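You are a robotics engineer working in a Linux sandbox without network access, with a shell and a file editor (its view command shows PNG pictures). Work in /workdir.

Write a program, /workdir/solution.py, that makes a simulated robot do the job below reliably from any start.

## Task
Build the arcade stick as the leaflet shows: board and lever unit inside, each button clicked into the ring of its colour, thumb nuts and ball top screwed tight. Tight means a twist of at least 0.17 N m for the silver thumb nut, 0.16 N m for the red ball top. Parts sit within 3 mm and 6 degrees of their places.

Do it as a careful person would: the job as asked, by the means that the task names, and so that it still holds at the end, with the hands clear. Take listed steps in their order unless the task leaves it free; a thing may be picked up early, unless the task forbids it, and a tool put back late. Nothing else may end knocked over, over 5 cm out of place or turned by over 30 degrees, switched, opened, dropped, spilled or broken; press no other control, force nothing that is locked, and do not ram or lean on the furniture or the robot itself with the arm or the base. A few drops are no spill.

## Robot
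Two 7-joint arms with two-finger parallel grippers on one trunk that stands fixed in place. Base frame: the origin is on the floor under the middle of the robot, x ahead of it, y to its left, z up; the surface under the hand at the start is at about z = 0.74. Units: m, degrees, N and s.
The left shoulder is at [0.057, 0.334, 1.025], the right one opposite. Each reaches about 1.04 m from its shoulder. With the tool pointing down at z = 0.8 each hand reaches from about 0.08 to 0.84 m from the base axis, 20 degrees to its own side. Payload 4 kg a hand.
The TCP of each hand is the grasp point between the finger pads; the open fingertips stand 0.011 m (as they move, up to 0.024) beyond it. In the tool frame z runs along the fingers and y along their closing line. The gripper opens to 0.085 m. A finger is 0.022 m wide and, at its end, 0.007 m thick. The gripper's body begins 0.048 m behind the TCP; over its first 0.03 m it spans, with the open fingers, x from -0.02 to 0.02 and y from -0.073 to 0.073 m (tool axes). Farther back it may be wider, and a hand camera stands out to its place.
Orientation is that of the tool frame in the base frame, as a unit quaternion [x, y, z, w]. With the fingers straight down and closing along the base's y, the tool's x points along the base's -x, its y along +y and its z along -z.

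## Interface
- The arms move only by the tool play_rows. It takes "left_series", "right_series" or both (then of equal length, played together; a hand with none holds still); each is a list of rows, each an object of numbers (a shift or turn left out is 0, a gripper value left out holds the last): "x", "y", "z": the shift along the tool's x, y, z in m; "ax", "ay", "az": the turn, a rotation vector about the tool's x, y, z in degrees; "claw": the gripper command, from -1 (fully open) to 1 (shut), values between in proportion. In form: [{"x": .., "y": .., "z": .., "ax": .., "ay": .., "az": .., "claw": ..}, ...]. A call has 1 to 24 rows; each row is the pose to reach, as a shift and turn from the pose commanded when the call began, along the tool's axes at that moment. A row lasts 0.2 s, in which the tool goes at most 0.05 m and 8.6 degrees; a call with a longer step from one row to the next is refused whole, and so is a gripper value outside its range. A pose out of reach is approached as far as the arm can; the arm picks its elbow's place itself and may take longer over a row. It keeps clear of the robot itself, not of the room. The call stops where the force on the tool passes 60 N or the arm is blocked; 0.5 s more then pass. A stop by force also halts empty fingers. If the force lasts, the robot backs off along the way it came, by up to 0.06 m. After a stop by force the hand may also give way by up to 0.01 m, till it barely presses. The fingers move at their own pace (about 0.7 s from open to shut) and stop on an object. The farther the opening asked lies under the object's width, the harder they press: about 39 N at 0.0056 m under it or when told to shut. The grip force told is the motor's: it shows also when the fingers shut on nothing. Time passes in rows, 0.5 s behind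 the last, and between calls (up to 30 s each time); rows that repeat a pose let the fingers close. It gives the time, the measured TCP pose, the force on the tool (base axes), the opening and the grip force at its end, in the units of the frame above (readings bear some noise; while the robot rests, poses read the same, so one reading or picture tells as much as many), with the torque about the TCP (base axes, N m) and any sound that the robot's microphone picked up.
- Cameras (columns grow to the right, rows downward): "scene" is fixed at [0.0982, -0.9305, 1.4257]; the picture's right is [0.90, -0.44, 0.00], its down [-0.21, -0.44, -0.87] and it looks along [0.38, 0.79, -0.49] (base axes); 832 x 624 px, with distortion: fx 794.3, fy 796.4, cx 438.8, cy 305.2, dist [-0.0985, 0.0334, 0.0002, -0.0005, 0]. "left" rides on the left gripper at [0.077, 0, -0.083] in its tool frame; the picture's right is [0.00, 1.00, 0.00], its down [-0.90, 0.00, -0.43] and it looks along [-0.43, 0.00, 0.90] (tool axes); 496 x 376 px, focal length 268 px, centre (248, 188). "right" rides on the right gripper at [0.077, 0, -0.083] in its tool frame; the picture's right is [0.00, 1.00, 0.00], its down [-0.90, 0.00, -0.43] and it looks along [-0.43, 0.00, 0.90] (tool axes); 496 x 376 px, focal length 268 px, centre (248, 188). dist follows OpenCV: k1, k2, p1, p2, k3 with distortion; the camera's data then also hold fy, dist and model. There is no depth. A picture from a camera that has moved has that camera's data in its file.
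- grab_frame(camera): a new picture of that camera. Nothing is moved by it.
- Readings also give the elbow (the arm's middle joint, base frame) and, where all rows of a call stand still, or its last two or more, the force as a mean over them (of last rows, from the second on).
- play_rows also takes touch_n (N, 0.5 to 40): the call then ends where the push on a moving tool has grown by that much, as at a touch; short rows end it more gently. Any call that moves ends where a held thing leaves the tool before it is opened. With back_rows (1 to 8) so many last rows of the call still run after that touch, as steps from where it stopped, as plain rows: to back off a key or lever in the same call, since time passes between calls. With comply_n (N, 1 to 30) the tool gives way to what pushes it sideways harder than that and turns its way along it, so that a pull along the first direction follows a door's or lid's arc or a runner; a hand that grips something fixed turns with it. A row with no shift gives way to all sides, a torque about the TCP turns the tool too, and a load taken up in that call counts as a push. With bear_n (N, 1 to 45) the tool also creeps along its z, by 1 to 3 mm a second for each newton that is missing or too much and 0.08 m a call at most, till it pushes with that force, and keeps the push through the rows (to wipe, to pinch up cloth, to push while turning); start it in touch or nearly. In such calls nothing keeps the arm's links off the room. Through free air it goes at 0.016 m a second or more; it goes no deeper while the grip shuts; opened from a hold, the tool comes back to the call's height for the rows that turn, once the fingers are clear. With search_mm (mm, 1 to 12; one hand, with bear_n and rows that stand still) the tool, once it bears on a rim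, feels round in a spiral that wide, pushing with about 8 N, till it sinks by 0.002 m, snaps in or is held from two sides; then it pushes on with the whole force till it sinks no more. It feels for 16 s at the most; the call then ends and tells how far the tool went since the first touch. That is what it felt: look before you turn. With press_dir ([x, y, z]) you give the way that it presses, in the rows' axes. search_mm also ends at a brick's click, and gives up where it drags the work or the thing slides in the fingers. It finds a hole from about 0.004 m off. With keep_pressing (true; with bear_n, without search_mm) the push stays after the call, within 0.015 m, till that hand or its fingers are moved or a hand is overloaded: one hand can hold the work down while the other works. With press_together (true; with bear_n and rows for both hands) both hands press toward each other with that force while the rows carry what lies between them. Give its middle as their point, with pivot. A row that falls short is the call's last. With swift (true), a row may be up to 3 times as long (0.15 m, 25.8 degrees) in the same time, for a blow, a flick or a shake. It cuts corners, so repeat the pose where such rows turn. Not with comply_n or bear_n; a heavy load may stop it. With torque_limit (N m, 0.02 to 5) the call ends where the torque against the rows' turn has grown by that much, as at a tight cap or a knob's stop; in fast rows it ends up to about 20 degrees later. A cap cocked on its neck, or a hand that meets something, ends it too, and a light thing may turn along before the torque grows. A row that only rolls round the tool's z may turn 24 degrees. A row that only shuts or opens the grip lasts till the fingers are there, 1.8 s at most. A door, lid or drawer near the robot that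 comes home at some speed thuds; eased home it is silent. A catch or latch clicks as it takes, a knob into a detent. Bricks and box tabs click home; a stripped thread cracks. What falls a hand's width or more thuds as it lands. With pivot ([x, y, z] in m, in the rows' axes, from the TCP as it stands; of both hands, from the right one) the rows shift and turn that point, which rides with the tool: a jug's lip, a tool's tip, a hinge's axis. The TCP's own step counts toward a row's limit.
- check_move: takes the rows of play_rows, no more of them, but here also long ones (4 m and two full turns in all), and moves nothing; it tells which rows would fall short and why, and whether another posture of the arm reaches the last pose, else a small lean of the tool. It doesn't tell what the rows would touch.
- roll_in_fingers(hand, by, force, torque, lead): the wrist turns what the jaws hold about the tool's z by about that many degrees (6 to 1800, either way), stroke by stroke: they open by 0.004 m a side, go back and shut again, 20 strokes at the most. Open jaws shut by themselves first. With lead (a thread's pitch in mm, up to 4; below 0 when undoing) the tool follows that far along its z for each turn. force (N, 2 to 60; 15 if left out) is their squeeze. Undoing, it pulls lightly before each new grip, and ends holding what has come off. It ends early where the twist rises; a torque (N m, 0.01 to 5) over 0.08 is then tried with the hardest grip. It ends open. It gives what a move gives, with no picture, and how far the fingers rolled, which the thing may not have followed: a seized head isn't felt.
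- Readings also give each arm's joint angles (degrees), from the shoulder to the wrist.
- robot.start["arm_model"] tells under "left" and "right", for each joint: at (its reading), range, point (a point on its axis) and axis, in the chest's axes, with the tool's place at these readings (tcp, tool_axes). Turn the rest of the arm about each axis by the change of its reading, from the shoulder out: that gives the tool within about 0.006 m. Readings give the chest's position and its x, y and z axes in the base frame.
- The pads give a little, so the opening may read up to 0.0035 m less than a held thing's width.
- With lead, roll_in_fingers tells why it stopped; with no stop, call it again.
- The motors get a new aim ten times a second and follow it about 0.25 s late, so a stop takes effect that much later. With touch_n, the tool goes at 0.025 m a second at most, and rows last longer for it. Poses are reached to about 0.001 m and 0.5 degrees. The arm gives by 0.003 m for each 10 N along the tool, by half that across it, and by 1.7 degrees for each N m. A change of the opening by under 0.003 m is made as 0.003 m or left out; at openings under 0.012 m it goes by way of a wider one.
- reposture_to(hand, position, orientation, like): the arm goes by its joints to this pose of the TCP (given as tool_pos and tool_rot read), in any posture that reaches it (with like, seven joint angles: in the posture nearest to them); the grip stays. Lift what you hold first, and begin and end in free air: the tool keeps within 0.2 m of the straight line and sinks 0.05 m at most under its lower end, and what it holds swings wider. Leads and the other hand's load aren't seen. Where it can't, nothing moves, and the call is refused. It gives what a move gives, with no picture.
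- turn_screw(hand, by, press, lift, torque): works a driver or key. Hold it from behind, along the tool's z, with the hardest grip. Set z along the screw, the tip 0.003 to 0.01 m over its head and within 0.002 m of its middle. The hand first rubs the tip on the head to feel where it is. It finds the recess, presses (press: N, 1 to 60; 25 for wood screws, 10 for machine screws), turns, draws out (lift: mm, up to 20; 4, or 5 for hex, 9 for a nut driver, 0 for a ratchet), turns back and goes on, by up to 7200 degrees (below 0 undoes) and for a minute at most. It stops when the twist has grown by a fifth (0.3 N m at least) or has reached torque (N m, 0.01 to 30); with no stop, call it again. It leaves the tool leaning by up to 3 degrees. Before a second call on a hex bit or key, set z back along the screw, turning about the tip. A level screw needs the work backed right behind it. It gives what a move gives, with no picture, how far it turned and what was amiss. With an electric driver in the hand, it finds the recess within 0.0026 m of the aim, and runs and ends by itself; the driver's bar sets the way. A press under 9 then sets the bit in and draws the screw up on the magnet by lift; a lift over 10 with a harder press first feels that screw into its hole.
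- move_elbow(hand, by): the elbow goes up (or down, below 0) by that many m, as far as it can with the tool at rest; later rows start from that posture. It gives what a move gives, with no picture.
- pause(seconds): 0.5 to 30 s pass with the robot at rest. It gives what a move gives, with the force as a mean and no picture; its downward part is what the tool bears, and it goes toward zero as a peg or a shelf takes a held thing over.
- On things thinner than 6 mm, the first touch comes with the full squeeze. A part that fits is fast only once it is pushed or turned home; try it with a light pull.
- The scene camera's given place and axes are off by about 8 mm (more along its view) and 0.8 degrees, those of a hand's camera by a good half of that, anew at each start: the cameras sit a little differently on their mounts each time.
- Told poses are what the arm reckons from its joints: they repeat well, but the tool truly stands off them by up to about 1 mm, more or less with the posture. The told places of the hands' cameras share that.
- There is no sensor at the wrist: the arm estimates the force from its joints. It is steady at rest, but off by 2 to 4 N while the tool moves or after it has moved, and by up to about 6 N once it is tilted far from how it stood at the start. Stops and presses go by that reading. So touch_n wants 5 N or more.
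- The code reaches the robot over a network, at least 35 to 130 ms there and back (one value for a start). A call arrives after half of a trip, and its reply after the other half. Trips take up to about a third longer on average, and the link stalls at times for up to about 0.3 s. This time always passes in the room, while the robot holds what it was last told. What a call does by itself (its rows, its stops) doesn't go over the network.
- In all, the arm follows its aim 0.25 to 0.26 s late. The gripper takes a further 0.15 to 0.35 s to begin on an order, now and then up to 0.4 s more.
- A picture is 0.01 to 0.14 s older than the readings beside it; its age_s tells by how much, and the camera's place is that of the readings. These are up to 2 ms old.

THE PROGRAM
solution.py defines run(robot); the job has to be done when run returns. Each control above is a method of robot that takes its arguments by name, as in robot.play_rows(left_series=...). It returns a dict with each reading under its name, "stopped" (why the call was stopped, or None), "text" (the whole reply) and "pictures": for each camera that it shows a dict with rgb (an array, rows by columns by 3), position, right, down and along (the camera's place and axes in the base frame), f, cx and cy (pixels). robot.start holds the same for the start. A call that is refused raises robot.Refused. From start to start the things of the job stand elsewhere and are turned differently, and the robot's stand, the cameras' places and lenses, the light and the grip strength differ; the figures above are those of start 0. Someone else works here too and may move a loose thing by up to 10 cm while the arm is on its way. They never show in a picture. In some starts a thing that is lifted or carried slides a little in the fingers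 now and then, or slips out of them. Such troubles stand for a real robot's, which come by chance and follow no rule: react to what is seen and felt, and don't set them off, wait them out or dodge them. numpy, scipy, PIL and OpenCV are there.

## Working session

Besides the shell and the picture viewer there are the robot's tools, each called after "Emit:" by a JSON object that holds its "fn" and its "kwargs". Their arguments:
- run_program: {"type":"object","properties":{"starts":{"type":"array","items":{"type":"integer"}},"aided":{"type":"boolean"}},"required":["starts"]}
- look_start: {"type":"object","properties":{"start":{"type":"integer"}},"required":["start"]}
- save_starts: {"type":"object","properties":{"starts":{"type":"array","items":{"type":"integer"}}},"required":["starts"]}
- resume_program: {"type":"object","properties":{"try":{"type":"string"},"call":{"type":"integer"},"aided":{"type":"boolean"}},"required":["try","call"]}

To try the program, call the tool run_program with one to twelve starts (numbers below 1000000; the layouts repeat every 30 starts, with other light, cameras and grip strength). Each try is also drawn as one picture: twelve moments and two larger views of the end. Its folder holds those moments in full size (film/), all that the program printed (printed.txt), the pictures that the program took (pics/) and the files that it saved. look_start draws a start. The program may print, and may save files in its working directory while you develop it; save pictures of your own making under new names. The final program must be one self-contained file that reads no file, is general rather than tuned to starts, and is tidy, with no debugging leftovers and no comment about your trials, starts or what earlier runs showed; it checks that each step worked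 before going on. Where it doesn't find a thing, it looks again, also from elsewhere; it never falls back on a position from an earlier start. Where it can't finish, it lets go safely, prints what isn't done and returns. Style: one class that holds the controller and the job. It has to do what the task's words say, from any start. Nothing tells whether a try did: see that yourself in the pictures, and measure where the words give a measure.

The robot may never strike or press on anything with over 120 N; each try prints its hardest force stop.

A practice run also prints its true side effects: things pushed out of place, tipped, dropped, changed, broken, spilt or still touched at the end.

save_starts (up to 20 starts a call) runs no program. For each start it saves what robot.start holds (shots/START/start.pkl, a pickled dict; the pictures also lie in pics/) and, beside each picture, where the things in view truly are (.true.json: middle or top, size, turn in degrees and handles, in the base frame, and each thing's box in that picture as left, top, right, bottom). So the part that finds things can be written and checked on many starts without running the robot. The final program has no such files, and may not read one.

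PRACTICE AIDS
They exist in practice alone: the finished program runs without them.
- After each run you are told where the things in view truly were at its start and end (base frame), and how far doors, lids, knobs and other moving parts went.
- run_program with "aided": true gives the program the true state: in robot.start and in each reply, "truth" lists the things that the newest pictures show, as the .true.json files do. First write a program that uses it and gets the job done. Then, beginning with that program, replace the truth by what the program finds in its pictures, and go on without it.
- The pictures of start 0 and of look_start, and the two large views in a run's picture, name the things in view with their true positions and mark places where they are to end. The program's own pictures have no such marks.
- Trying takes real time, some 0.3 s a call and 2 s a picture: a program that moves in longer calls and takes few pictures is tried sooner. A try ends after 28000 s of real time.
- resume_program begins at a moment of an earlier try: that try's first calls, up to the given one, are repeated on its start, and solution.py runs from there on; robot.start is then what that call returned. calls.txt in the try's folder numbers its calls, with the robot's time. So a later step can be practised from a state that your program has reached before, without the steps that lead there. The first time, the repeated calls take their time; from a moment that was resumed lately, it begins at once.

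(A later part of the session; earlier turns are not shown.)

```bash
cd /workdir && wc -l src/parts/*.py && cat src/parts/a_geometry.py
```

```text
  295 src/parts/a_geometry.py
  235 src/parts/b_vision.py
  564 src/parts/c_class.py
 1094 total
"""Builds the arcade stick in the order of its leaflet.

The left hand does the assembly; the right hand brings over what the left cannot reach.
Lengths are millimetres, angles degrees and poses 4 x 4 matrices in the base frame.
"""
from types import SimpleNamespace

import cv2
import numpy as np
from numpy.linalg import inv, norm
from scipy.spatial.transform import Rotation

# ---------------------------------------------------------------------------- geometry


def turn(vector):
    return Rotation.from_rotvec(vector, degrees=True).as_matrix()


def turn_of(matrix):
    return Rotation.from_matrix(matrix[:3, :3]).as_rotvec(degrees=True)


def frame(position=(0, 0, 0), rotation=np.eye(3)):
    pose = np.eye(4)
    pose[:3, :3], pose[:3, 3] = rotation, position
    return pose


def upright(position, yaw=0.0):
    return frame(position, turn([0, 0, yaw]))


def shifted(pose, shift):
    return frame(shift) @ pose


def raised(pose, height):
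    return shifted(pose, (0, 0, height))


def turned(pose, vector, about):
    return frame(about, turn(vector)) @ shifted(pose, -np.asarray(about))


def pointing_down(position, yaw, lean=0.0):
    """A pose of the tool; lean lifts the side that carries the camera."""
    return frame(position, turn([0, 0, yaw]) @ turn([0, 180 + lean, 0]))


def origin(pose):
    return pose[:3, 3].copy()


def yaw_of(pose):
    return np.degrees(np.arctan2(-pose[0, 1], pose[1, 1]))


def tilt_of(pose):
    return np.degrees(np.arccos(np.clip(pose[2, 2], -1, 1)))


def placed(pose, points):
    return np.asarray(points, float) @ pose[:3, :3].T + pose[:3, 3]


def apart(first, second):
    """Level distance between the origins of two poses."""
    return norm(first[:2, 3] - second[:2, 3])


def wrap(angle):
    return (angle + 180) % 360 - 180


def circle(radius, z, x=0.0, y=0.0, count=32):
    angles = np.arange(count) * 2 * np.pi / count
    return np.column_stack([x + radius * np.cos(angles), y + radius * np.sin(angles), np.full(count, z)])


def rectangle(length, width, z, x=0.0, y=0.0):
    corners = ((-1, -1), (1, -1), (1, 1), (-1, 1))
    return np.array([(x + i * length / 2, y + j * width / 2, z) for i, j in corners], float)


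def edges(outline, inside=0, spacing=5.0):
    """Rows of point, tangent and polarity along an outline; inside is 1 if it is brighter, -1 if darker."""
    rows = []
    for start, end in zip(outline, np.roll(outline, -1, axis=0)):
        length = norm(end - start)
        count = max(1, int(length / spacing))
        rows += [[*(start + (end - start) * (k + 0.5) / count), *(end - start) / length, inside] for k in range(count)]
    return np.array(rows)


def block(xs, ys, zs):
    return np.stack(np.meshgrid(xs, ys, zs), -1).reshape(-1, 3).astype(float)


def changed(record, **changes):
    return SimpleNamespace(**{**vars(record), **changes})


# ---------------------------------------------------------------------------- the robot

SHOULDER = {"left": frame((60, 330, 1025)), "right": frame((60, -330, 1025))}
PARKED = {"left": pointing_down((490, 720, 970), 120), "right": pointing_down((440, -440, 970), -140)}
SURVEY = {"left": [pointing_down((x, y, 970), yaw) for x, y, yaw in
                   ((490, 720, 120), (570, 560, 90), (570, 400, 90), (570, 240, 90), (570, 80, 90))],
          "right": [pointing_down((x, y, 970), -90) for x, y in ((620, 20), (640, -130), (620, -280))]}
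EASY_REACH, FULL_REACH, WRIST_TO_TCP, FULL_OPENING = 700.0, 730.0, 310.0, 85.0
MARGIN = 12


def stretch(hand, tool):
    """Distance from the shoulder to the wrist."""
    return norm(placed(tool, (0, 0, -WRIST_TO_TCP)) - origin(SHOULDER[hand]))


def within_reach(hand, tool):
    """The pose, drawn level toward the shoulder as far as it is out of reach."""
    inward = (origin(SHOULDER[hand]) - origin(tool)) * (1, 1, 0)
    while stretch(hand, tool) > FULL_REACH:
        tool = shifted(tool, inward / norm(inward))
    return tool


def winding(hand, tool):
    """How far the wrist is rolled from its middle, where the camera is on the side away from the shoulder."""
    x, y, _ = origin(tool) - origin(SHOULDER[hand])
    return wrap(yaw_of(tool) - np.degrees(np.arctan2(y, x)) - 180)


def tip_reach(opening):
    """How far the fingertips stand beyond the TCP."""
    return np.sqrt(58.0 ** 2 - (opening / 2 - 5) ** 2) - 33.7


def finger_faces(opening):
    """The lower faces of the stepped fingers in the tool frame."""
    return [rectangle(width, thickness, tip_reach(opening) - back, y=side * (opening + thickness) / 2)
            for side in (-1, 1) for width, thickness, back in ((22, 8, 0), (22, 18, 15), (40, 34, 38))]


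def hand_faces(opening):
    return finger_faces(opening) + [rectangle(40, 100, -48), rectangle(84, 100, -78), rectangle(64, 48, -66, 72)]


def surroundings(faces):
    """Points on and around level rectangular faces, and how far beside its face each lies."""
    points, gaps = [], []
    for face in faces:
        low, high = face.min(axis=0), face.max(axis=0)
        points.append(block(*(np.arange(low[k] - MARGIN, high[k] + MARGIN + 1, 2) for k in (0, 1)), [low[2]]))
        gaps.append(norm(points[-1] - np.clip(points[-1], low, high), axis=1))
    return np.vstack(points), np.concatenate(gaps)


# ---------------------------------------------------------------------------- the things

TABLE = 740.0
MAP_CORNER, MAP_SIZE = np.array([150.0, -650.0]), (950, 1700)
CASE_RIM, PANEL_TOP, REST_HEIGHT = 51.6, 5.0, 22.0
TIGHT = 0.27  # N m: what the task asks, and a reserve for the noise of the reading
STUDS = [(-123, 78), (123, 78), (123, -78), (-123, -78)]
PEGS = [(7, 24), (7, 4), (89, 14)]
SHAFT = (-78, -8)
RINGS = [("white", -8, 68), ("white", 31, 68),
         ("red", -8, 6), ("yellow", 31, 20), ("green", 70, 20), ("blue", 109, 16),
         ("red", -8, -33), ("yellow", 31, -19), ("green", 70, -19), ("blue", 109, -23)]

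# Each step names the part, the thing that it goes on and its place on that thing.
LEAFLET = ([("board", "case", (48, 14, 15)), ("lever", "case", (*SHAFT, 10.3)), ("panel", "case", (0, 0, CASE_RIM))]
           + [("nut", "panel", (*stud, PANEL_TOP + 0.4)) for stud in STUDS]
           + [(f"{colour} button", "panel", (x, y, PANEL_TOP - 20)) for colour, x, y in RINGS]
           + [("cover", "panel", (*SHAFT, 0)), ("washer", "cover", (0, 0, PANEL_TOP)), ("ball", "cover", (0, 0, 27.4))])


def grip(width, height, depth, x=0.0, y=0.0, yaw=0.0, slack=14.0, cost=0.0):
    """Where the pads hold a part, by what depth the fingertips pass that point, and how far they open for it."""
    return SimpleNamespace(width=width, point=(x, y, height), depth=depth, yaw=yaw, opening=width + slack, cost=cost)


def model(solids, **details):
    """A thing in its own frame, whose origin is under its middle.

    Shape: solids are outlines filled downward; loose, it stands foot above the table.
    Looks: marks are edges seen from above; the points of hull span its silhouette, whose polarity is inside.
    At the height face it shows patches (colour, sign, outlines, cut-outs), which repeat after the turn symmetry.
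    Handling: it is taken by one of its grips, and lean is the most that the hand may lean to fit it. It meets its
    place at entry over the seat, is eased in with a sway that wide, and is let go or screwed from release.
    """
    return changed(SimpleNamespace(solids=solids, foot=0, marks=np.zeros((0, 7)), hull=None, inside=0, symmetry=0,
                                   lean=0, sway=1.2, pitch=0), **details)


def round_model(colour, profile, marks=(), cutouts=(), **details):
    radius = max(r for r, _ in profile)
    around = [circle(radius + 8, 0)], [circle(radius + 3, 0)]
    patches = 2 * [(colour, 1, [circle(0.85 * radius, 0)], cutouts)] + [(colour, -1, *around), ("table", 1, *around)]
    solids = [circle(r, z) for r, z in profile]
    return model(solids, radius=radius, patches=patches, hull=np.vstack(solids), inside=-(colour == "dark"),
                 marks=np.vstack([np.zeros((0, 7)), *marks]), **details)


def button_model(colour, rim):
    profile = [(rim - 4.3, 0), (rim - 2, 3.3), (rim, 20.5), (rim, 23), (rim - 4, 28.3), (5, 30)]
    return round_model(colour, profile, [edges(circle(rim - 4, 28.3))], face=21,
                       grips=[grip(2 * rim, 22, 6)], lean=20, entry=20, release=11, sway=0)


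def pads_model(opening):
    """The outline of the two finger pads as the hand's own camera sees it, in the tool frame."""
    half, tip = opening / 2, tip_reach(opening)
    lines = np.array([[(-10.7, half, tip - 6), (-10.7, half, tip - 28)], [(6, half, tip), (-6, half, tip)],
                      [(10.45, half + 1, tip - 0.85), (10.45, half + 4, tip - 0.85)]])
    rows = [[*point, *(end - start) / norm(end - start), -side]
            for side in (-1, 1) for start, end in lines * (1, side, 1) for point in np.linspace(start, end, 10)]
    return model([], marks=np.array(rows))


MODELS = {
    "case": model(
        [rectangle(280, 10, CASE_RIM, y=y) for y in (-90, 90)] + [rectangle(10, 190, CASE_RIM, x) for x in (-135, 135)]
        + [rectangle(280, 190, 10), rectangle(60, 60, 16, *SHAFT)] + [circle(2.5, 68, *stud) for stud in STUDS]
        + [rectangle(26, 26, CASE_RIM, *stud) for stud in STUDS],
        marks=np.vstack([edges(rectangle(280, 190, CASE_RIM)), edges(rectangle(260, 170, CASE_RIM), -1)]
                        + [edges(circle(5, 15, *peg), 1) for peg in PEGS]),
        face=CASE_RIM, symmetry=180,
        patches=[("wood", 1, [rectangle(280, 190, 0)], [rectangle(260, 170, 0)]),
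                 ("wood", -1, [rectangle(304, 214, 0)], [rectangle(284, 194, 0)]),
                 ("table", -1, [rectangle(240, 150, 0)], [])]),
    "panel": model(
        [rectangle(280, 190, PANEL_TOP)], foot=REST_HEIGHT,
        marks=np.vstack([edges(circle((12 if colour == "white" else 15) + out, PANEL_TOP, x, y), inside)
                         for colour, x, y in RINGS for out, inside in ((4, 1), (0, -1))]
                        + [edges(circle(35.6 + 0.9 * inside, PANEL_TOP, *SHAFT, 48), inside) for inside in (1, -1)]),
        hull=block((-140, 140), (-95, 95), (0, PANEL_TOP)), inside=-1, face=PANEL_TOP, symmetry=360,
        patches=[(colour, 1, [circle(20, 0, x, y)], [circle(14, 0, x, y)]) for colour, x, y in RINGS[2:]]
        + [("purple", 1, [rectangle(280, 190, 0)], [rectangle(160, 95, 0, 50, -5)]),
           ("purple", -1, [rectangle(304, 214, 0)], [rectangle(284, 194, 0)])] * 2,
        grips=[grip(9, 2.5, depth, -8, -13.5, 180, 23, cost) for depth, cost in ((11.5, 0), (1, 20))],
        entry=16.4, release=1.5),
    "board": model(
        [rectangle(96, 45, 1.6)] + [rectangle(62, 8, 10.6, 1.2, y) for y in (-18.5, 18.5)],
        marks=np.vstack([edges(rectangle(96, 45, 1.6), 0, 3)]
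                        + [edges(rectangle(62, 8, 10.6, 1.2, y), 0, 3) for y in (-18.5, 18.5)]
                        + [edges(circle(2.2, 1.6, x - 48, y - 14, 12), 1) for x, y in PEGS]),
        face=5.0, symmetry=360,
        patches=[("green", 1, [rectangle(96, 45, 0)], [rectangle(64, 10, 0, 1.2, 18.5)]),
                 ("green", -1, [rectangle(112, 61, 0)], [rectangle(100, 49, 0)])] * 2
        + [("pale", 1, [rectangle(62, 8, 0, 1.2, 18.5)], [])],
        grips=[grip(45, 6, 4, yaw=yaw) for yaw in (0, 180)]
        + [grip(8, 7, 3.5, *place, slack=9, cost=6 + abs(place[0]) / 9)
           for place in block((-18, 0, 18), (-18.5, 18.5), (0, 180))], entry=8, release=1),
    "lever": model(
        [rectangle(54, 84, 41.2), circle(4.5, 69), circle(3, 80)],
        marks=np.vstack([edges(rectangle(54, 84, 41.2), 0, 3)]
                        + [edges(circle(2.8, 41.2, x, y, 12), -1) for x in (-19, 19) for y in (-19, 19)]),
        face=41.2, symmetry=180,
        patches=[("pale", 1, [rectangle(52, 82, 0)], []),
                 ("pale", -1, [rectangle(78, 108, 0)], [rectangle(58, 88, 0)])],
        grips=[grip(54, 36, 8, yaw=yaw) for yaw in (90, 270)], entry=5.7, release=0.7),
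    **{f"{colour} button": button_model(colour, 16.5) for colour in ("red", "yellow", "green", "blue")},
    "white button": button_model("pale", 13.6),
    "nut": round_model("pale", [(12.5, 4), (12.5, 12.7)],
                       [edges(circle(12.5, 12.7)), edges(circle(2.6, 12.7, count=16), -1)], face=12.7,
                       grips=[grip(25, 8.5, 4.5)], entry=11, release=4.5, pitch=0.8),
    "cover": round_model("dark", [(7, 0), (7, 28.6)], face=14, grips=[grip(14, 22, 6)], lean=20, entry=27.7, release=2),
    "washer": round_model("dark", [(19, 0), (19, 2)], cutouts=[circle(9, 0)], foot=13, face=2,
                          grips=[grip(38, 1, 3.5)], lean=35, entry=23.5, release=5, sway=2),
    "ball": round_model("red", [(17.1 * np.cos(angle), 15.9 + 17.1 * np.sin(angle))
                                for angle in np.radians(np.arange(-60, 81, 10))], face=16,
                        grips=[grip(34.5, 16, 10)], entry=11, release=5, pitch=1.0),
    "spool": model([circle(20, 5), circle(10, 13), circle(6, 19)]),
    "rest": model([rectangle(14, 104, REST_HEIGHT, x) for x in (-70, 70)] + [rectangle(140, 14, 8)]),
    "leaflet": model([rectangle(10, 440, 1.45 * (x + 5), x) for x in range(5, 200, 10)], face=0, symmetry=360,
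                     patches=[("table", -1, [rectangle(40, 400, 0, 24)], []), ("pale", 1, [rectangle(12, 400, 0, 8)], []),
                              ("table", 1, [rectangle(16, 400, 0, -12)], []),
                              ("table", 1, [rectangle(30, 30, 0, 10, y) for y in (-245, 245)], [])]),
}
ROUND = [kind for kind, shape in MODELS.items() if hasattr(shape, "radius")]


def thing(kind, pose, quality=0.0):
    return SimpleNamespace(kind=kind, shape=MODELS[kind], pose=pose, quality=quality, fitted=kind == "case")


def relief_of(things):
    """A map of the heights of the table with these things on it, one cell a millimetre."""
    relief = np.full(MAP_SIZE[::-1], TABLE, np.float32)
    outlines = [placed(each.pose, outline) for each in things for outline in each.shape.solids]
    for outline in sorted(outlines, key=lambda outline: outline[:, 2].max()):
        fill(relief, outline[:, :2] - MAP_CORNER, outline[:, 2].max())
    return relief
```

```bash
cd /workdir && cat src/parts/b_vision.py
```

```text
# ---------------------------------------------------------------------------- pictures


def tones(rgb):
    """Per pixel the logarithms of red over green, green over blue and brightness."""
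    logs = np.log(cv2.GaussianBlur(rgb.astype(np.float32), (0, 0), 0.8) + 4)
    return np.stack([logs[..., 0] - logs[..., 1], logs[..., 1] - logs[..., 2], logs.max(axis=2)], -1)


def table_tone_of(views):
    pixels = np.vstack([tones(view.rgb)[view.rgb.max(axis=2) < 250] for view in views])
    warmth = pixels[:, 0] + pixels[:, 1]
    return np.median(pixels[(warmth > 0.25) & (warmth < 0.9) & (pixels[:, 2] > 4.6)], axis=0)


def colour_masks(rgb, table_tone):
    """Which pixels show each colour, with the oak of the table as the white balance."""
    red, yellow, light = np.moveaxis(tones(rgb) - table_tone + (0.13, 0.29, 0), -1, 0)
    strength, hue = np.hypot(red, yellow), np.degrees(np.arctan2(yellow, red))

    def coloured(middle, spread, least):
        return (abs(wrap(hue - middle)) < spread) & (strength > least) & (light > -1.9)

    return {"table": (abs(red - 0.11) < 0.09) & (abs(yellow - 0.29) < 0.12) & (light > -1.2),
            "wood": coloured(56, 12, 0.35) & (red > 0.2), "red": coloured(3, 24, 0.3), "yellow": coloured(88, 16, 0.5),
            "green": coloured(148, 28, 0.25), "blue": coloured(228, 22, 0.3), "purple": coloured(285, 35, 0.14),
            "pale": (strength < 0.15) & (light > -0.8), "dark": (strength < 0.2) & (light < -0.65) | (light < -1.3)}


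def project(view, points):
    local = placed(inv(view.camera), points)
    return local[..., :2] / np.maximum(local[..., 2:], 1.0) * view.focal + view.centre


def sample(image, pixels):
    pixels = pixels.astype(np.float32)
    return cv2.remap(image, pixels[..., 0], pixels[..., 1], cv2.INTER_CUBIC, borderMode=cv2.BORDER_REPLICATE)


def fill(image, outline, value):
    hull = cv2.convexHull(np.clip(np.round(outline[:, :2] * 8), -1e5, 1e5).astype(np.int32))
    cv2.fillConvexPoly(image, hull, float(value), shift=3)


def lookup(image, points):
    """The values of an image at the nearest pixels, 0 outside it."""
    cells = np.round(points[..., :2]).astype(int)
    inside = np.clip(cells, 0, np.array(image.shape[::-1]) - 1)
    return image[inside[..., 1], inside[..., 0]] * (cells == inside).all(axis=-1)


def on_map(image, points):
    return lookup(image, points[..., :2] - MAP_CORNER)


def without(view, things):
    """The view with these things blanked out."""
    clear = view.clear.copy()
    for each in things:
        for outline in each.shape.solids:
            fill(clear, project(view, placed(each.pose, np.vstack([outline, outline * (1, 1, 0)]))), 0)
    return changed(view, clear=cv2.erode(clear, np.ones((5, 5), np.uint8)))


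def from_above(views, colour, height, cell):
    """A map of the level plane at that height: 1 where it shows the colour, -1 where not, 0 where unseen."""
    size = (MAP_SIZE[0] // cell, MAP_SIZE[1] // cell)
    plane = np.array([[cell, 0, MAP_CORNER[0]], [0, cell, MAP_CORNER[1]], [0, 0, height], [0, 0, 1]])
    total = 0
    for view in views:
        lens = np.array([[view.focal, 0, view.centre[0]], [0, view.focal, view.centre[1]], [0, 0, 1]])
        votes = np.dstack([view.clear * (2.0 * view.masks[colour] - 1), view.clear]).astype(np.float32)
        total += cv2.warpPerspective(votes, lens @ (inv(view.camera) @ plane)[:3], size,
                                     flags=cv2.INTER_LINEAR | cv2.WARP_INVERSE_MAP)
    return total[..., 0] / np.maximum(total[..., 1], 1)


def match_patches(views, shape, foot, least, cell=2):
    """Scores and poses, best first, at which the views show the colour patches of a thing."""
    half = int(max(norm(patch[2][0], axis=1).max() for patch in shape.patches) / cell) + 1
    maps = {colour: from_above(views, colour, foot + shape.face, cell) for colour in {p[0] for p in shape.patches}}
    left, top, width, height = cv2.boundingRect(np.uint8(next(iter(maps.values())) != 0))
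    best, best_yaw = np.full((height, width), -1, np.float32), np.zeros((height, width))
    for yaw in range(0, max(shape.symmetry, 1), 3):
        kernels = dict.fromkeys(maps, 0)
        for colour, sign, outlines, cutouts in shape.patches:
            patch = np.zeros((2 * half + 1,) * 2, np.float32)
            for value, group in ((1, outlines), (0, cutouts)):
                for outline in group:
                    fill(patch, outline @ turn([0, 0, -yaw]) / cell + half, value)
            kernels[colour] += sign * patch / patch.sum() / len(shape.patches)
        score = sum(cv2.filter2D(maps[colour][top:top + height, left:left + width], -1, kernels[colour],
                                 borderType=cv2.BORDER_CONSTANT) for colour in maps)
        best_yaw[score > best] = yaw
        best = np.maximum(best, score)
    found = []
    while best.size and best.max() > least and len(found) < 12:
        row, column = np.unravel_index(best.argmax(), best.shape)
        spot = MAP_CORNER + cell * np.array([left + column, top + row])
        found.append((best[row, column], upright((*spot, foot), best_yaw[row, column])))
        cv2.circle(best, (int(column), int(row)), half, -1, -1)
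    return found


def in_sight(view, points, relief):
    """Which points are in the picture and hidden neither by the hand nor by what stands on the table."""
    seen = lookup(view.clear, project(view, points)) > 0
    if relief is not None:
        rays = origin(view.camera) - points
        path = points[:, None] + rays[:, None] / rays[:, None, 2:] * np.arange(1.0, 80.0, 2.0)[:, None]
        seen &= (on_map(relief, path) < path[..., 2]).all(axis=1)
    return seen


def expected_edges(view, shape, pose):
    """Points, tangents and polarities of the edges that a thing shows to the view."""
    rows = shape.marks
    if shape.hull is not None:
        corners = cv2.convexHull(np.float32(project(view, placed(pose, shape.hull))), clockwise=True, returnPoints=False)
        rows = np.vstack([rows, edges(shape.hull[corners.ravel()], shape.inside, 3)])
    return placed(pose, rows[:, :3]), rows[:, 3:6] @ pose[:3, :3].T, rows[:, 6]


def find_edges(view, points, tangents, inside, reach):
    """Normals of the expected edges, and the offset along them and contrast of the edge that the picture shows."""
    pixels = project(view, points)
    along = project(view, points + 0.1 * tangents) - pixels
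    normals = along[:, ::-1] * (-1, 1) / np.maximum(norm(along, axis=1, keepdims=True), 1e-9)
    steps = np.arange(-reach - 1, reach + 1.01, 0.5)
    profile = sample(view.image, pixels[:, None] + normals[:, None] * steps[:, None])
    change = profile[:, 2:] - profile[:, :-2]
    contrast = norm(change, axis=2) * (change.sum(axis=2) * inside[:, None] <= 0)
    before, at, after = contrast[:, :-2], contrast[:, 1:-1], contrast[:, 2:]
    peaks = at * ((at >= before) & (at >= after))
    best = np.arange(len(points)), np.argmax(peaks / (1 + (steps[2:-2] / reach) ** 2), axis=1)
    bend = np.minimum(before[best] - 2 * at[best] + after[best], -1e-6)
    offsets = steps[2:-2][best[1]] + np.clip(0.25 * (before[best] - after[best]) / bend, -0.25, 0.25)
    return normals, offsets, peaks[best]


def fit_edges(views, shape, pose, freedom, relief=None, reaches=(6, 4, 3, 2, 1.5), mount_freedom=(0,) * 6):
    """Moves a pose until the model's edges lie on those in the views.

    freedom is how far each of its shifts and turns may be off, mount_freedom the same for the camera on the hand.
    The result holds the pose, the change of the mount, how many edge points were in sight and the share of them met.
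    """
    scale = np.array([*freedom, *mount_freedom], float)
    result = SimpleNamespace(pose=pose, mount=np.eye(4), seen=0, support=0.0)
    gone = np.zeros(12)
    for reach in reaches:
        slopes, misses, contrasts = [], [], []
        for view in views:
            view = changed(view, camera=view.camera @ result.mount)
            points, tangents, inside = expected_edges(view, shape, result.pose)
            seen = in_sight(view, points, relief)
            if not seen.any():
                continue
            points = points[seen]
            normals, offsets, contrast = find_edges(view, points, tangents[seen], inside[seen], reach)
            local = placed(inv(view.camera), points)
            depth = local[:, 2:]
            pull = np.column_stack([normals, -(normals * local[:, :2] / depth).sum(axis=1)]) * view.focal / depth
            push = pull @ view.camera[:3, :3].T
            slopes.append(np.hstack([push, np.radians(np.cross(points - origin(result.pose), push)),
                                     -pull, -np.radians(np.cross(local, pull))]) * scale)
            misses.append(offsets)
            contrasts.append(contrast)
        if not slopes:
            return SimpleNamespace(pose=pose, mount=np.eye(4), seen=0, support=0.0)
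        slopes, misses, met = np.vstack(slopes), np.concatenate(misses), np.concatenate(contrasts) > 5
        step = np.zeros(12)
        for spread in np.linspace(0.8, 0.2, 8) * reach:
            weighted = slopes.T * met / (1 + ((misses - slopes @ step) / spread) ** 2)
            step = np.linalg.solve(weighted @ slopes + np.eye(12), weighted @ misses - gone)
        gone += step
        change = step * scale
        result.pose = shifted(turned(result.pose, change[3:6], origin(result.pose)), change[:3])
        result.mount = result.mount @ frame(change[6:9], turn(change[9:]))
        result.seen, result.support = len(met), np.mean(met & (abs(misses - slopes @ step) < 0.9))
    return result


def mount_from_pads(views):
    """The shift of a hand's camera from its told place, from where it sees the fingers against a bright ground."""
    view = changed(views[0], image=np.minimum(np.max([view.image for view in views], axis=0), 127),
                   clear=np.ones_like(views[0].clear), camera=views[0].told)
    return fit_edges([view], pads_model(view.opening), view.tool, (0,) * 6, None, (24, 20, 16, 10, 6, 4, 3, 2, 2),
                     (5, 5, 8, 0, 0, 0)).mount


def find_large(views, kind, foot):
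    """The best fit of a large thing standing at that height, or None."""
    shape, fits = MODELS[kind], []
    matches = match_patches(views, shape, foot, 0.25)
    for pose in [pose for score, pose in matches[:4] if score > 0.6 * matches[0][0]]:
        for start in [pose @ upright((step, 0, 0), yaw) for step in (0, -11, 11) for yaw in (0, 180)]:
            fits.append(fit_edges(views, shape, start, (5, 5, 0, 0, 0, 3), relief_of([thing(kind, start)])))
    return max((fit for fit in fits if fit.seen > 80 and fit.support > 0.55), key=lambda fit: fit.support, default=None)


def looks_like(view, kind, pose):
    """Tells parts of one colour and size apart: a nut has a dark bore, and a ball lacks the edge of a button's cap."""
    if kind in ("nut", "white button"):
        bore, top = (sample(view.image, project(view, placed(pose, circle(r, 12.7)))[None]).mean(axis=2) for r in (1, 7))
        return (bore.min() < 0.8 * np.median(top)) == (kind == "nut")
    if kind in ("ball", "red button"):
        cap = MODELS["red button"].marks
        contrast = find_edges(view, placed(pose, cap[:, :3]), cap[:, 3:6], cap[:, 6], 1.5)[2]
        return (np.percentile(contrast, 25) < 10) == (kind == "ball")
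    return True


def find_round(view):
    """The round parts that the view shows standing on the table, best first."""
    candidates = []
    for kind in ROUND:
        shape = MODELS[kind]
        for score, pose in match_patches([view], shape, TABLE + shape.foot, 0.35):
            away = (origin(pose) - origin(view.camera)) * (1, 1, 0) / apart(pose, view.camera)
            fit = max((fit_edges([view], shape, shifted(pose, step * away), (4, 4, 0, 0, 0, 0)) for step in (0, -6, 6)),
                      key=lambda fit: fit.support)
            whole = fit.seen > 0.7 * len(expected_edges(view, shape, fit.pose)[0])
            quality = score + fit.support - (0 if looks_like(view, kind, fit.pose) else 0.3)
            if whole and fit.support > 0.65 and quality > 1.25:
                candidates.append(thing(kind, fit.pose, quality))
    found = []
    for part in sorted(candidates, key=lambda part: -part.quality):
        if not any(overlap(part, other) for other in found):
            found.append(part)
    return found


def overlap(part, other):
    return apart(part.pose, other.pose) < part.shape.radius + other.shape.radius - 3
```

```bash
cd /workdir && sed -n 1,300p src/parts/c_class.py
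```

```text
# ---------------------------------------------------------------------------- the controller and the job


class Builder:
    """Works with one hand at a time. Whatever goes wrong raises RuntimeError, and the step is tried again."""

    def __init__(self, robot):
        self.robot, self.readings = robot, dict(robot.start)
        self.hand = "left"
        self.aim = self.tool()
        self.mount = dict.fromkeys(SHOULDER, np.eye(4))
        self.table_tone = dict.fromkeys(SHOULDER, np.zeros(3))
        self.things = []
        self.table_top = self.workplace = self.held = None
        self.heard_snap = False

    # ------------------------------------------------------------------------ moving

    def reading(self, name):
        return np.array(self.readings[f"{self.hand}_{name}"])

    def tool(self):
        return frame(1000 * self.reading("tool_pos"), Rotation.from_quat(self.reading("tool_rot")).as_matrix())

    def opening(self):
        return 1000 * self.reading("gripper_width")

    def play(self, steps, opening=None, **options):
        """Plays steps, each a shift and a turn from the present aim, and tells whether the last was reached."""
        claw = {} if opening is None else {"claw": float(np.clip(1 - 2 * opening / FULL_OPENING, -1, 1))}
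        rows = [dict(zip(("x", "y", "z", "ax", "ay", "az"), step), **claw)
                for step in np.divide(steps, (1000, 1000, 1000, 1, 1, 1)).tolist()]
        self.readings.update(self.robot.play_rows(**{f"{self.hand}_series": rows}, **options))
        self.heard_snap |= "snap" in self.readings["text"]
        self.aim = self.aim @ frame(steps[-1][:3], turn(steps[-1][3:]))
        miss = inv(self.aim) @ self.tool()
        reached = not self.readings["stopped"] and norm(origin(miss)) < 12 and norm(turn_of(miss)) < 4
        if not reached or "bear_n" in options:
            self.aim = self.tool()
        if self.held and self.opening() < self.held.grip.width - 4:
            part, self.held = self.held.part, None
            self.miss(part, "slipped out of the fingers")
        return reached

    def follow(self, poses, opening=None, **options):
        for first in range(0, len(poses), 21):
            steps = [inv(self.aim) @ pose for pose in poses[first:first + 21]]
            if not self.play([(*origin(step), *turn_of(step)) for step in steps], opening, **options):
                return False
        return True

    def line(self, start, goal, step):
        """Poses along a straight way, on which the wrist rolls the way round that its joint allows."""
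        joint = self.reading("joint angles")[6] * (1 if self.hand == "right" else -1)
        roll = winding(self.hand, goal) - joint - wrap(winding(self.hand, start) - joint)
        roll += wrap(yaw_of(goal) - yaw_of(start) - roll)
        lean = turn_of(inv(upright((0, 0, 0), roll) @ start) @ goal)
        shift = origin(goal) - origin(start)
        count = 1 + int(max(norm(shift) / step, np.hypot(roll, norm(lean)) / 8.2))
        return [frame(origin(start) + share * shift, turn([0, 0, share * roll]) @ start[:3, :3] @ turn(share * lean))
                for share in np.arange(1, count + 1) / count]

    def move(self, goal, step=30, **options):
        return self.follow(self.line(self.aim, goal, step), **options)

    def rise(self, height):
        self.move(within_reach(self.hand, raised(self.aim, height)))

    def travel(self, goal, opening=None):
        """Goes up as far as the hand and its load need to clear everything, then across, then down."""
        goal = within_reach(self.hand, goal)
        points = surroundings(hand_faces(self.opening()) + finger_faces(opening or 0))[0]
        if self.held:
            outline = np.vstack(self.held.part.shape.solids) * (1, 1, 0)
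            points = np.vstack([points, placed(self.held.pose, surroundings([outline])[0])])
        relief, height = self.relief(), max(self.aim[2, 3], goal[2, 3])
        for pose in [self.aim, *self.line(self.aim, goal, MARGIN)]:
            under = placed(pose, points)
            height = max(height, pose[2, 3] + MARGIN + (np.maximum(on_map(relief, under), TABLE + 35) - under[:, 2]).max())
        if height > self.aim[2, 3] + 3:
            self.rise(height - self.aim[2, 3])
        drop = height - goal[2, 3]
        above, *down = [within_reach(self.hand, raised(goal, up)) for up in np.linspace(drop, 0, int(drop / 30) + 2)]
        if not self.follow(self.line(self.aim, above, 40) + down + [goal], opening):
            raise RuntimeError(f"the {self.hand} hand was held up on its way")
        miss = inv(self.aim) @ self.tool()
        self.aim = self.aim @ frame(0.3 * origin(miss), turn(0.3 * turn_of(miss)))

    def set_fingers(self, opening):
        self.play([(0,) * 6], opening)

    def roll(self, angle, pitch=0.0, **options):
        """Rolls the wrist, clockwise seen from above, and follows a thread of that pitch."""
        shares = np.linspace(0, 1, int(abs(angle) / 24) + 2)[1:]
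        return self.play(np.outer(shares, (0, 0, pitch * angle / 360, 0, 0, angle)), **options)

    def use(self, hand):
        if hand != self.hand:
            self.travel(PARKED[self.hand])
            self.hand = hand
            self.aim = self.tool()

    # ------------------------------------------------------------------------ looking

    def look(self):
        self.readings.update(self.robot.grab_frame(camera=self.hand))
        picture = self.readings["pictures"][self.hand]
        axes = Rotation.from_matrix(np.transpose([picture[axis] for axis in ("right", "down", "along")])).as_matrix()
        return self.calibrated(SimpleNamespace(
            rgb=picture["rgb"], image=cv2.GaussianBlur(picture["rgb"].astype(np.float32), (0, 0), 0.7),
            told=frame(1000 * np.array(picture["position"]), axes), focal=picture["f"],
            centre=np.array([picture["cx"], picture["cy"]]) - 0.5, tool=self.tool(), opening=self.opening()))

    def calibrated(self, view):
        """The view with the camera's true place, the colours, and the pixels that the hand leaves clear."""
        view = changed(view, camera=view.told @ self.mount[self.hand],
                       masks=colour_masks(view.rgb, self.table_tone[self.hand]))
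        clear = np.zeros(view.rgb.shape[:2], np.uint8)
        clear[1:-43, 1:-1] = 1
        for face in finger_faces(view.opening):
            fill(clear, project(view, placed(view.tool, np.vstack([face, face - (0, 0, 30)]))), 0)
        return changed(view, clear=cv2.erode(clear, np.ones((7, 7), np.uint8)))

    def look_from(self, poses):
        views = []
        for pose in poses:
            self.travel(pose, FULL_OPENING)
            views.append(self.look())
        return views

    def look_around(self, place, height):
        """Views of a place from three sides."""
        above = within_reach(self.hand, pointing_down((*place[:2, 3], TABLE + height), 0))
        return self.look_from([pointing_down(origin(above), roll - winding(self.hand, above)) for roll in (-100, 0, 100)])

    def survey(self, hand, roll=0):
        self.use(hand)
        return self.look_from([pose @ upright((0, 0, 0), roll if hand == "right" else -roll) for pose in SURVEY[hand]])

    def known(self, kind):
        return next((each for each in self.things if each.kind == kind), None)

    def loose(self, *kinds):
        return [each for each in self.things if each.kind in kinds and not each.fitted]

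    def base(self):
        """The thing by which the assembly is located: the case, or the panel once it covers the case."""
        panel = self.known("panel")
        return panel if panel.fitted else self.known("case")

    def relief(self, part=None):
        """The map of heights without the part that is held or to be taken."""
        part = self.held.part if self.held else part
        return relief_of([each for each in self.things if each is not part])

    def update(self, moved, pose):
        """Notes a thing's pose; what is fitted together moves together."""
        change = pose @ inv(moved.pose)
        for each in self.things:
            if each is moved or each.fitted and moved.fitted:
                each.pose = change @ each.pose

    def miss(self, part, how):
        """Gives up on where a thing is, so that it is looked for again."""
        part.quality = 0
        if part.kind in ROUND:
            self.things = [each for each in self.things if each is not part]
        raise RuntimeError(f"the {part.kind} {how}")

    def note_large(self, views):
        for kind in ("panel", "case", "board", "lever"):
            known = self.known(kind)
            if known and known.quality:
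                continue
            others = [each for each in self.things if each is not known and not (known and known.fitted and each.fitted)]
            foot = known.pose[2, 3] if known and known.fitted else TABLE + MODELS[kind].foot
            fit = find_large([without(view, others) for view in views], kind, foot)
            if fit and known:
                self.update(known, fit.pose)
                known.quality = fit.support
            elif fit:
                self.things.append(thing(kind, fit.pose, fit.support))

    def note_round(self, view):
        """Brings the loose round parts up to date, and returns those that the view shows."""
        shown = []
        for part in find_round(without(view, [each for each in self.things if each.kind not in (*ROUND, "spool")])):
            rival = next((other for other in self.loose(*ROUND) if overlap(part, other)), None)
            if not rival:
                self.things.append(part)
            elif rival.kind == part.kind or rival.quality < part.quality:
                vars(rival).update(vars(part), quality=max(rival.quality, part.quality))
            shown.append(rival or part)
        return shown

    def take_stock(self, views):
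        self.note_large(views)
        for view in views:
            self.note_round(view)

    def find(self, kind):
        """The nearest loose part of that kind; where none is known, both hands search the table from other sides."""
        wanted = max(1, sum(step[0] == kind for step in LEAFLET)
                     - sum(each.kind == kind and each.fitted for each in self.things))
        searches = [(hand, roll) for roll in (0, 170, 85) for hand in ("left", "right")]
        while not any(part.quality for part in self.loose(kind)):
            if not searches:
                raise LookupError(f"no {kind} is to be seen")
            self.take_stock(self.survey(*searches.pop(0)))
        surest = sorted(self.loose(kind), key=lambda part: -part.quality)[:wanted]
        return min(surest, key=lambda part: apart(part.pose, SHOULDER["left"]))

    def confirm(self, each, view, freedom):
        """Corrects a thing's pose from a close view."""
        fit = fit_edges([view], each.shape, each.pose, freedom, self.relief(each if each.kind in ROUND else None),
                        (10, 7, 5, 3, 2, 1.5))
        if fit.seen < 15 or fit.support < 0.5:
            self.miss(each, "is not where it was")
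        self.update(each, fit.pose)

    def measure_hold(self):
        """Finds how the part sits in the fingers, and returns the view."""
        held, view = self.held, self.look()
        freedom = (2, 2, 0, 0, 0, 0) if held.part.kind in ROUND else (2, 1, 1, 1, 3, 1)
        fit = fit_edges([changed(view, camera=inv(view.tool) @ view.camera)], held.part.shape, held.pose, freedom)
        if fit.support < 0.4:
            raise RuntimeError(f"the {held.part.kind} sits askew in the fingers")
        held.pose = fit.pose
        return view

    def check_hold(self):
        """Follows a large part that has slid in the fingers; a round part has to sit as it did. Returns the view."""
        held = self.held
        if held.part.kind not in ROUND:
            return self.measure_hold()
        view = self.look()
        fit = fit_edges([changed(view, camera=inv(view.tool) @ view.camera)], changed(held.part.shape, inside=0),
                        held.pose, (0.2, 0.2, 0, 0, 0, 0), None, (2, 1.5))
        if fit.support < 0.4 or apart(fit.pose, held.pose) > 1:
            raise RuntimeError(f"the {held.part.kind} slid in the fingers")
        return view

    # ------------------------------------------------------------------------ handling

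    def choose(self, hand, options, part):
        """Of options with a tool pose, an opening and a cost, the reachable one that leaves the hand most room."""
        relief, hands, scored = self.relief(part), {}, []
        for option in options:
            far, wound = stretch(hand, raised(option.tool, 30)), winding(hand, option.tool)
            if far > FULL_REACH or abs(wound) > 160:
                continue
            if option.opening not in hands:
                hands[option.opening] = surroundings(hand_faces(option.opening))
            points, gaps = hands[option.opening]
            points = placed(option.tool, points)
            touched = gaps[on_map(relief, points) > points[:, 2]]
            room = touched.min(initial=MARGIN)
            effort = max(far - EASY_REACH, 0) / 5 + abs(wound - winding(hand, self.aim)) / 150
            if room > 0:
                scored.append((room - len(touched) / 200 - effort - option.cost, option))
        return max(scored, key=lambda pair: pair[0], default=(0, None))[1]

    def grasp_for(self, hand, part, most_lean, grips=None):
        options = [SimpleNamespace(tool=part.pose @ pointing_down(grip.point, grip.yaw + yaw, lean)
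                                   @ frame((0, 0, grip.depth - tip_reach(grip.width))),
                                   opening=grip.opening, cost=grip.cost + lean / 2, grip=grip)
                   for grip in grips or part.shape.grips for lean in range(0, most_lean + 1, 5)
                   for yaw in range(0, 360, 10 if part.kind in ROUND else 360)]
        return self.choose(hand, options, part)

    def take_hold(self, part, most_lean, grips=None):
        """Looks at the part from high and from close above, then closes the fingers on it."""
        kind = part.kind
        for height in (100, 35):
            grasp = self.grasp_for(self.hand, part, most_lean, grips)
            if not grasp:
                raise RuntimeError(f"there is no room to take the {kind}")
            self.travel(raised(grasp.tool, height), grasp.opening)
            view, relative = self.look(), inv(part.pose) @ grasp.tool
            if kind in ROUND and height == 100:
                if not any(each is part for each in self.note_round(view)):
                    self.miss(part, "is not where it was")
                if part.kind != kind:
                    raise RuntimeError(f"what seemed a {kind} is a {part.kind}")
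            else:
                self.confirm(part, view, (4, 4, 0, 0, 0, 0 if kind in ROUND else 2))
        tool = part.pose @ relative
        self.move(within_reach(self.hand, raised(tool, 28)))
        if not self.move(tool, 5, touch_n=8):
            raise RuntimeError(f"the fingers met something by the {kind}")
        self.set_fingers(0)
        if abs(self.opening() - grasp.grip.width) > 3:
            self.set_fingers(grasp.opening)
            raise RuntimeError(f"the fingers missed the {kind}")
        self.held = SimpleNamespace(part=part, grip=grasp.grip, pose=inv(self.tool()) @ part.pose)
        self.measure_hold()

    def let_go(self, pose):
```

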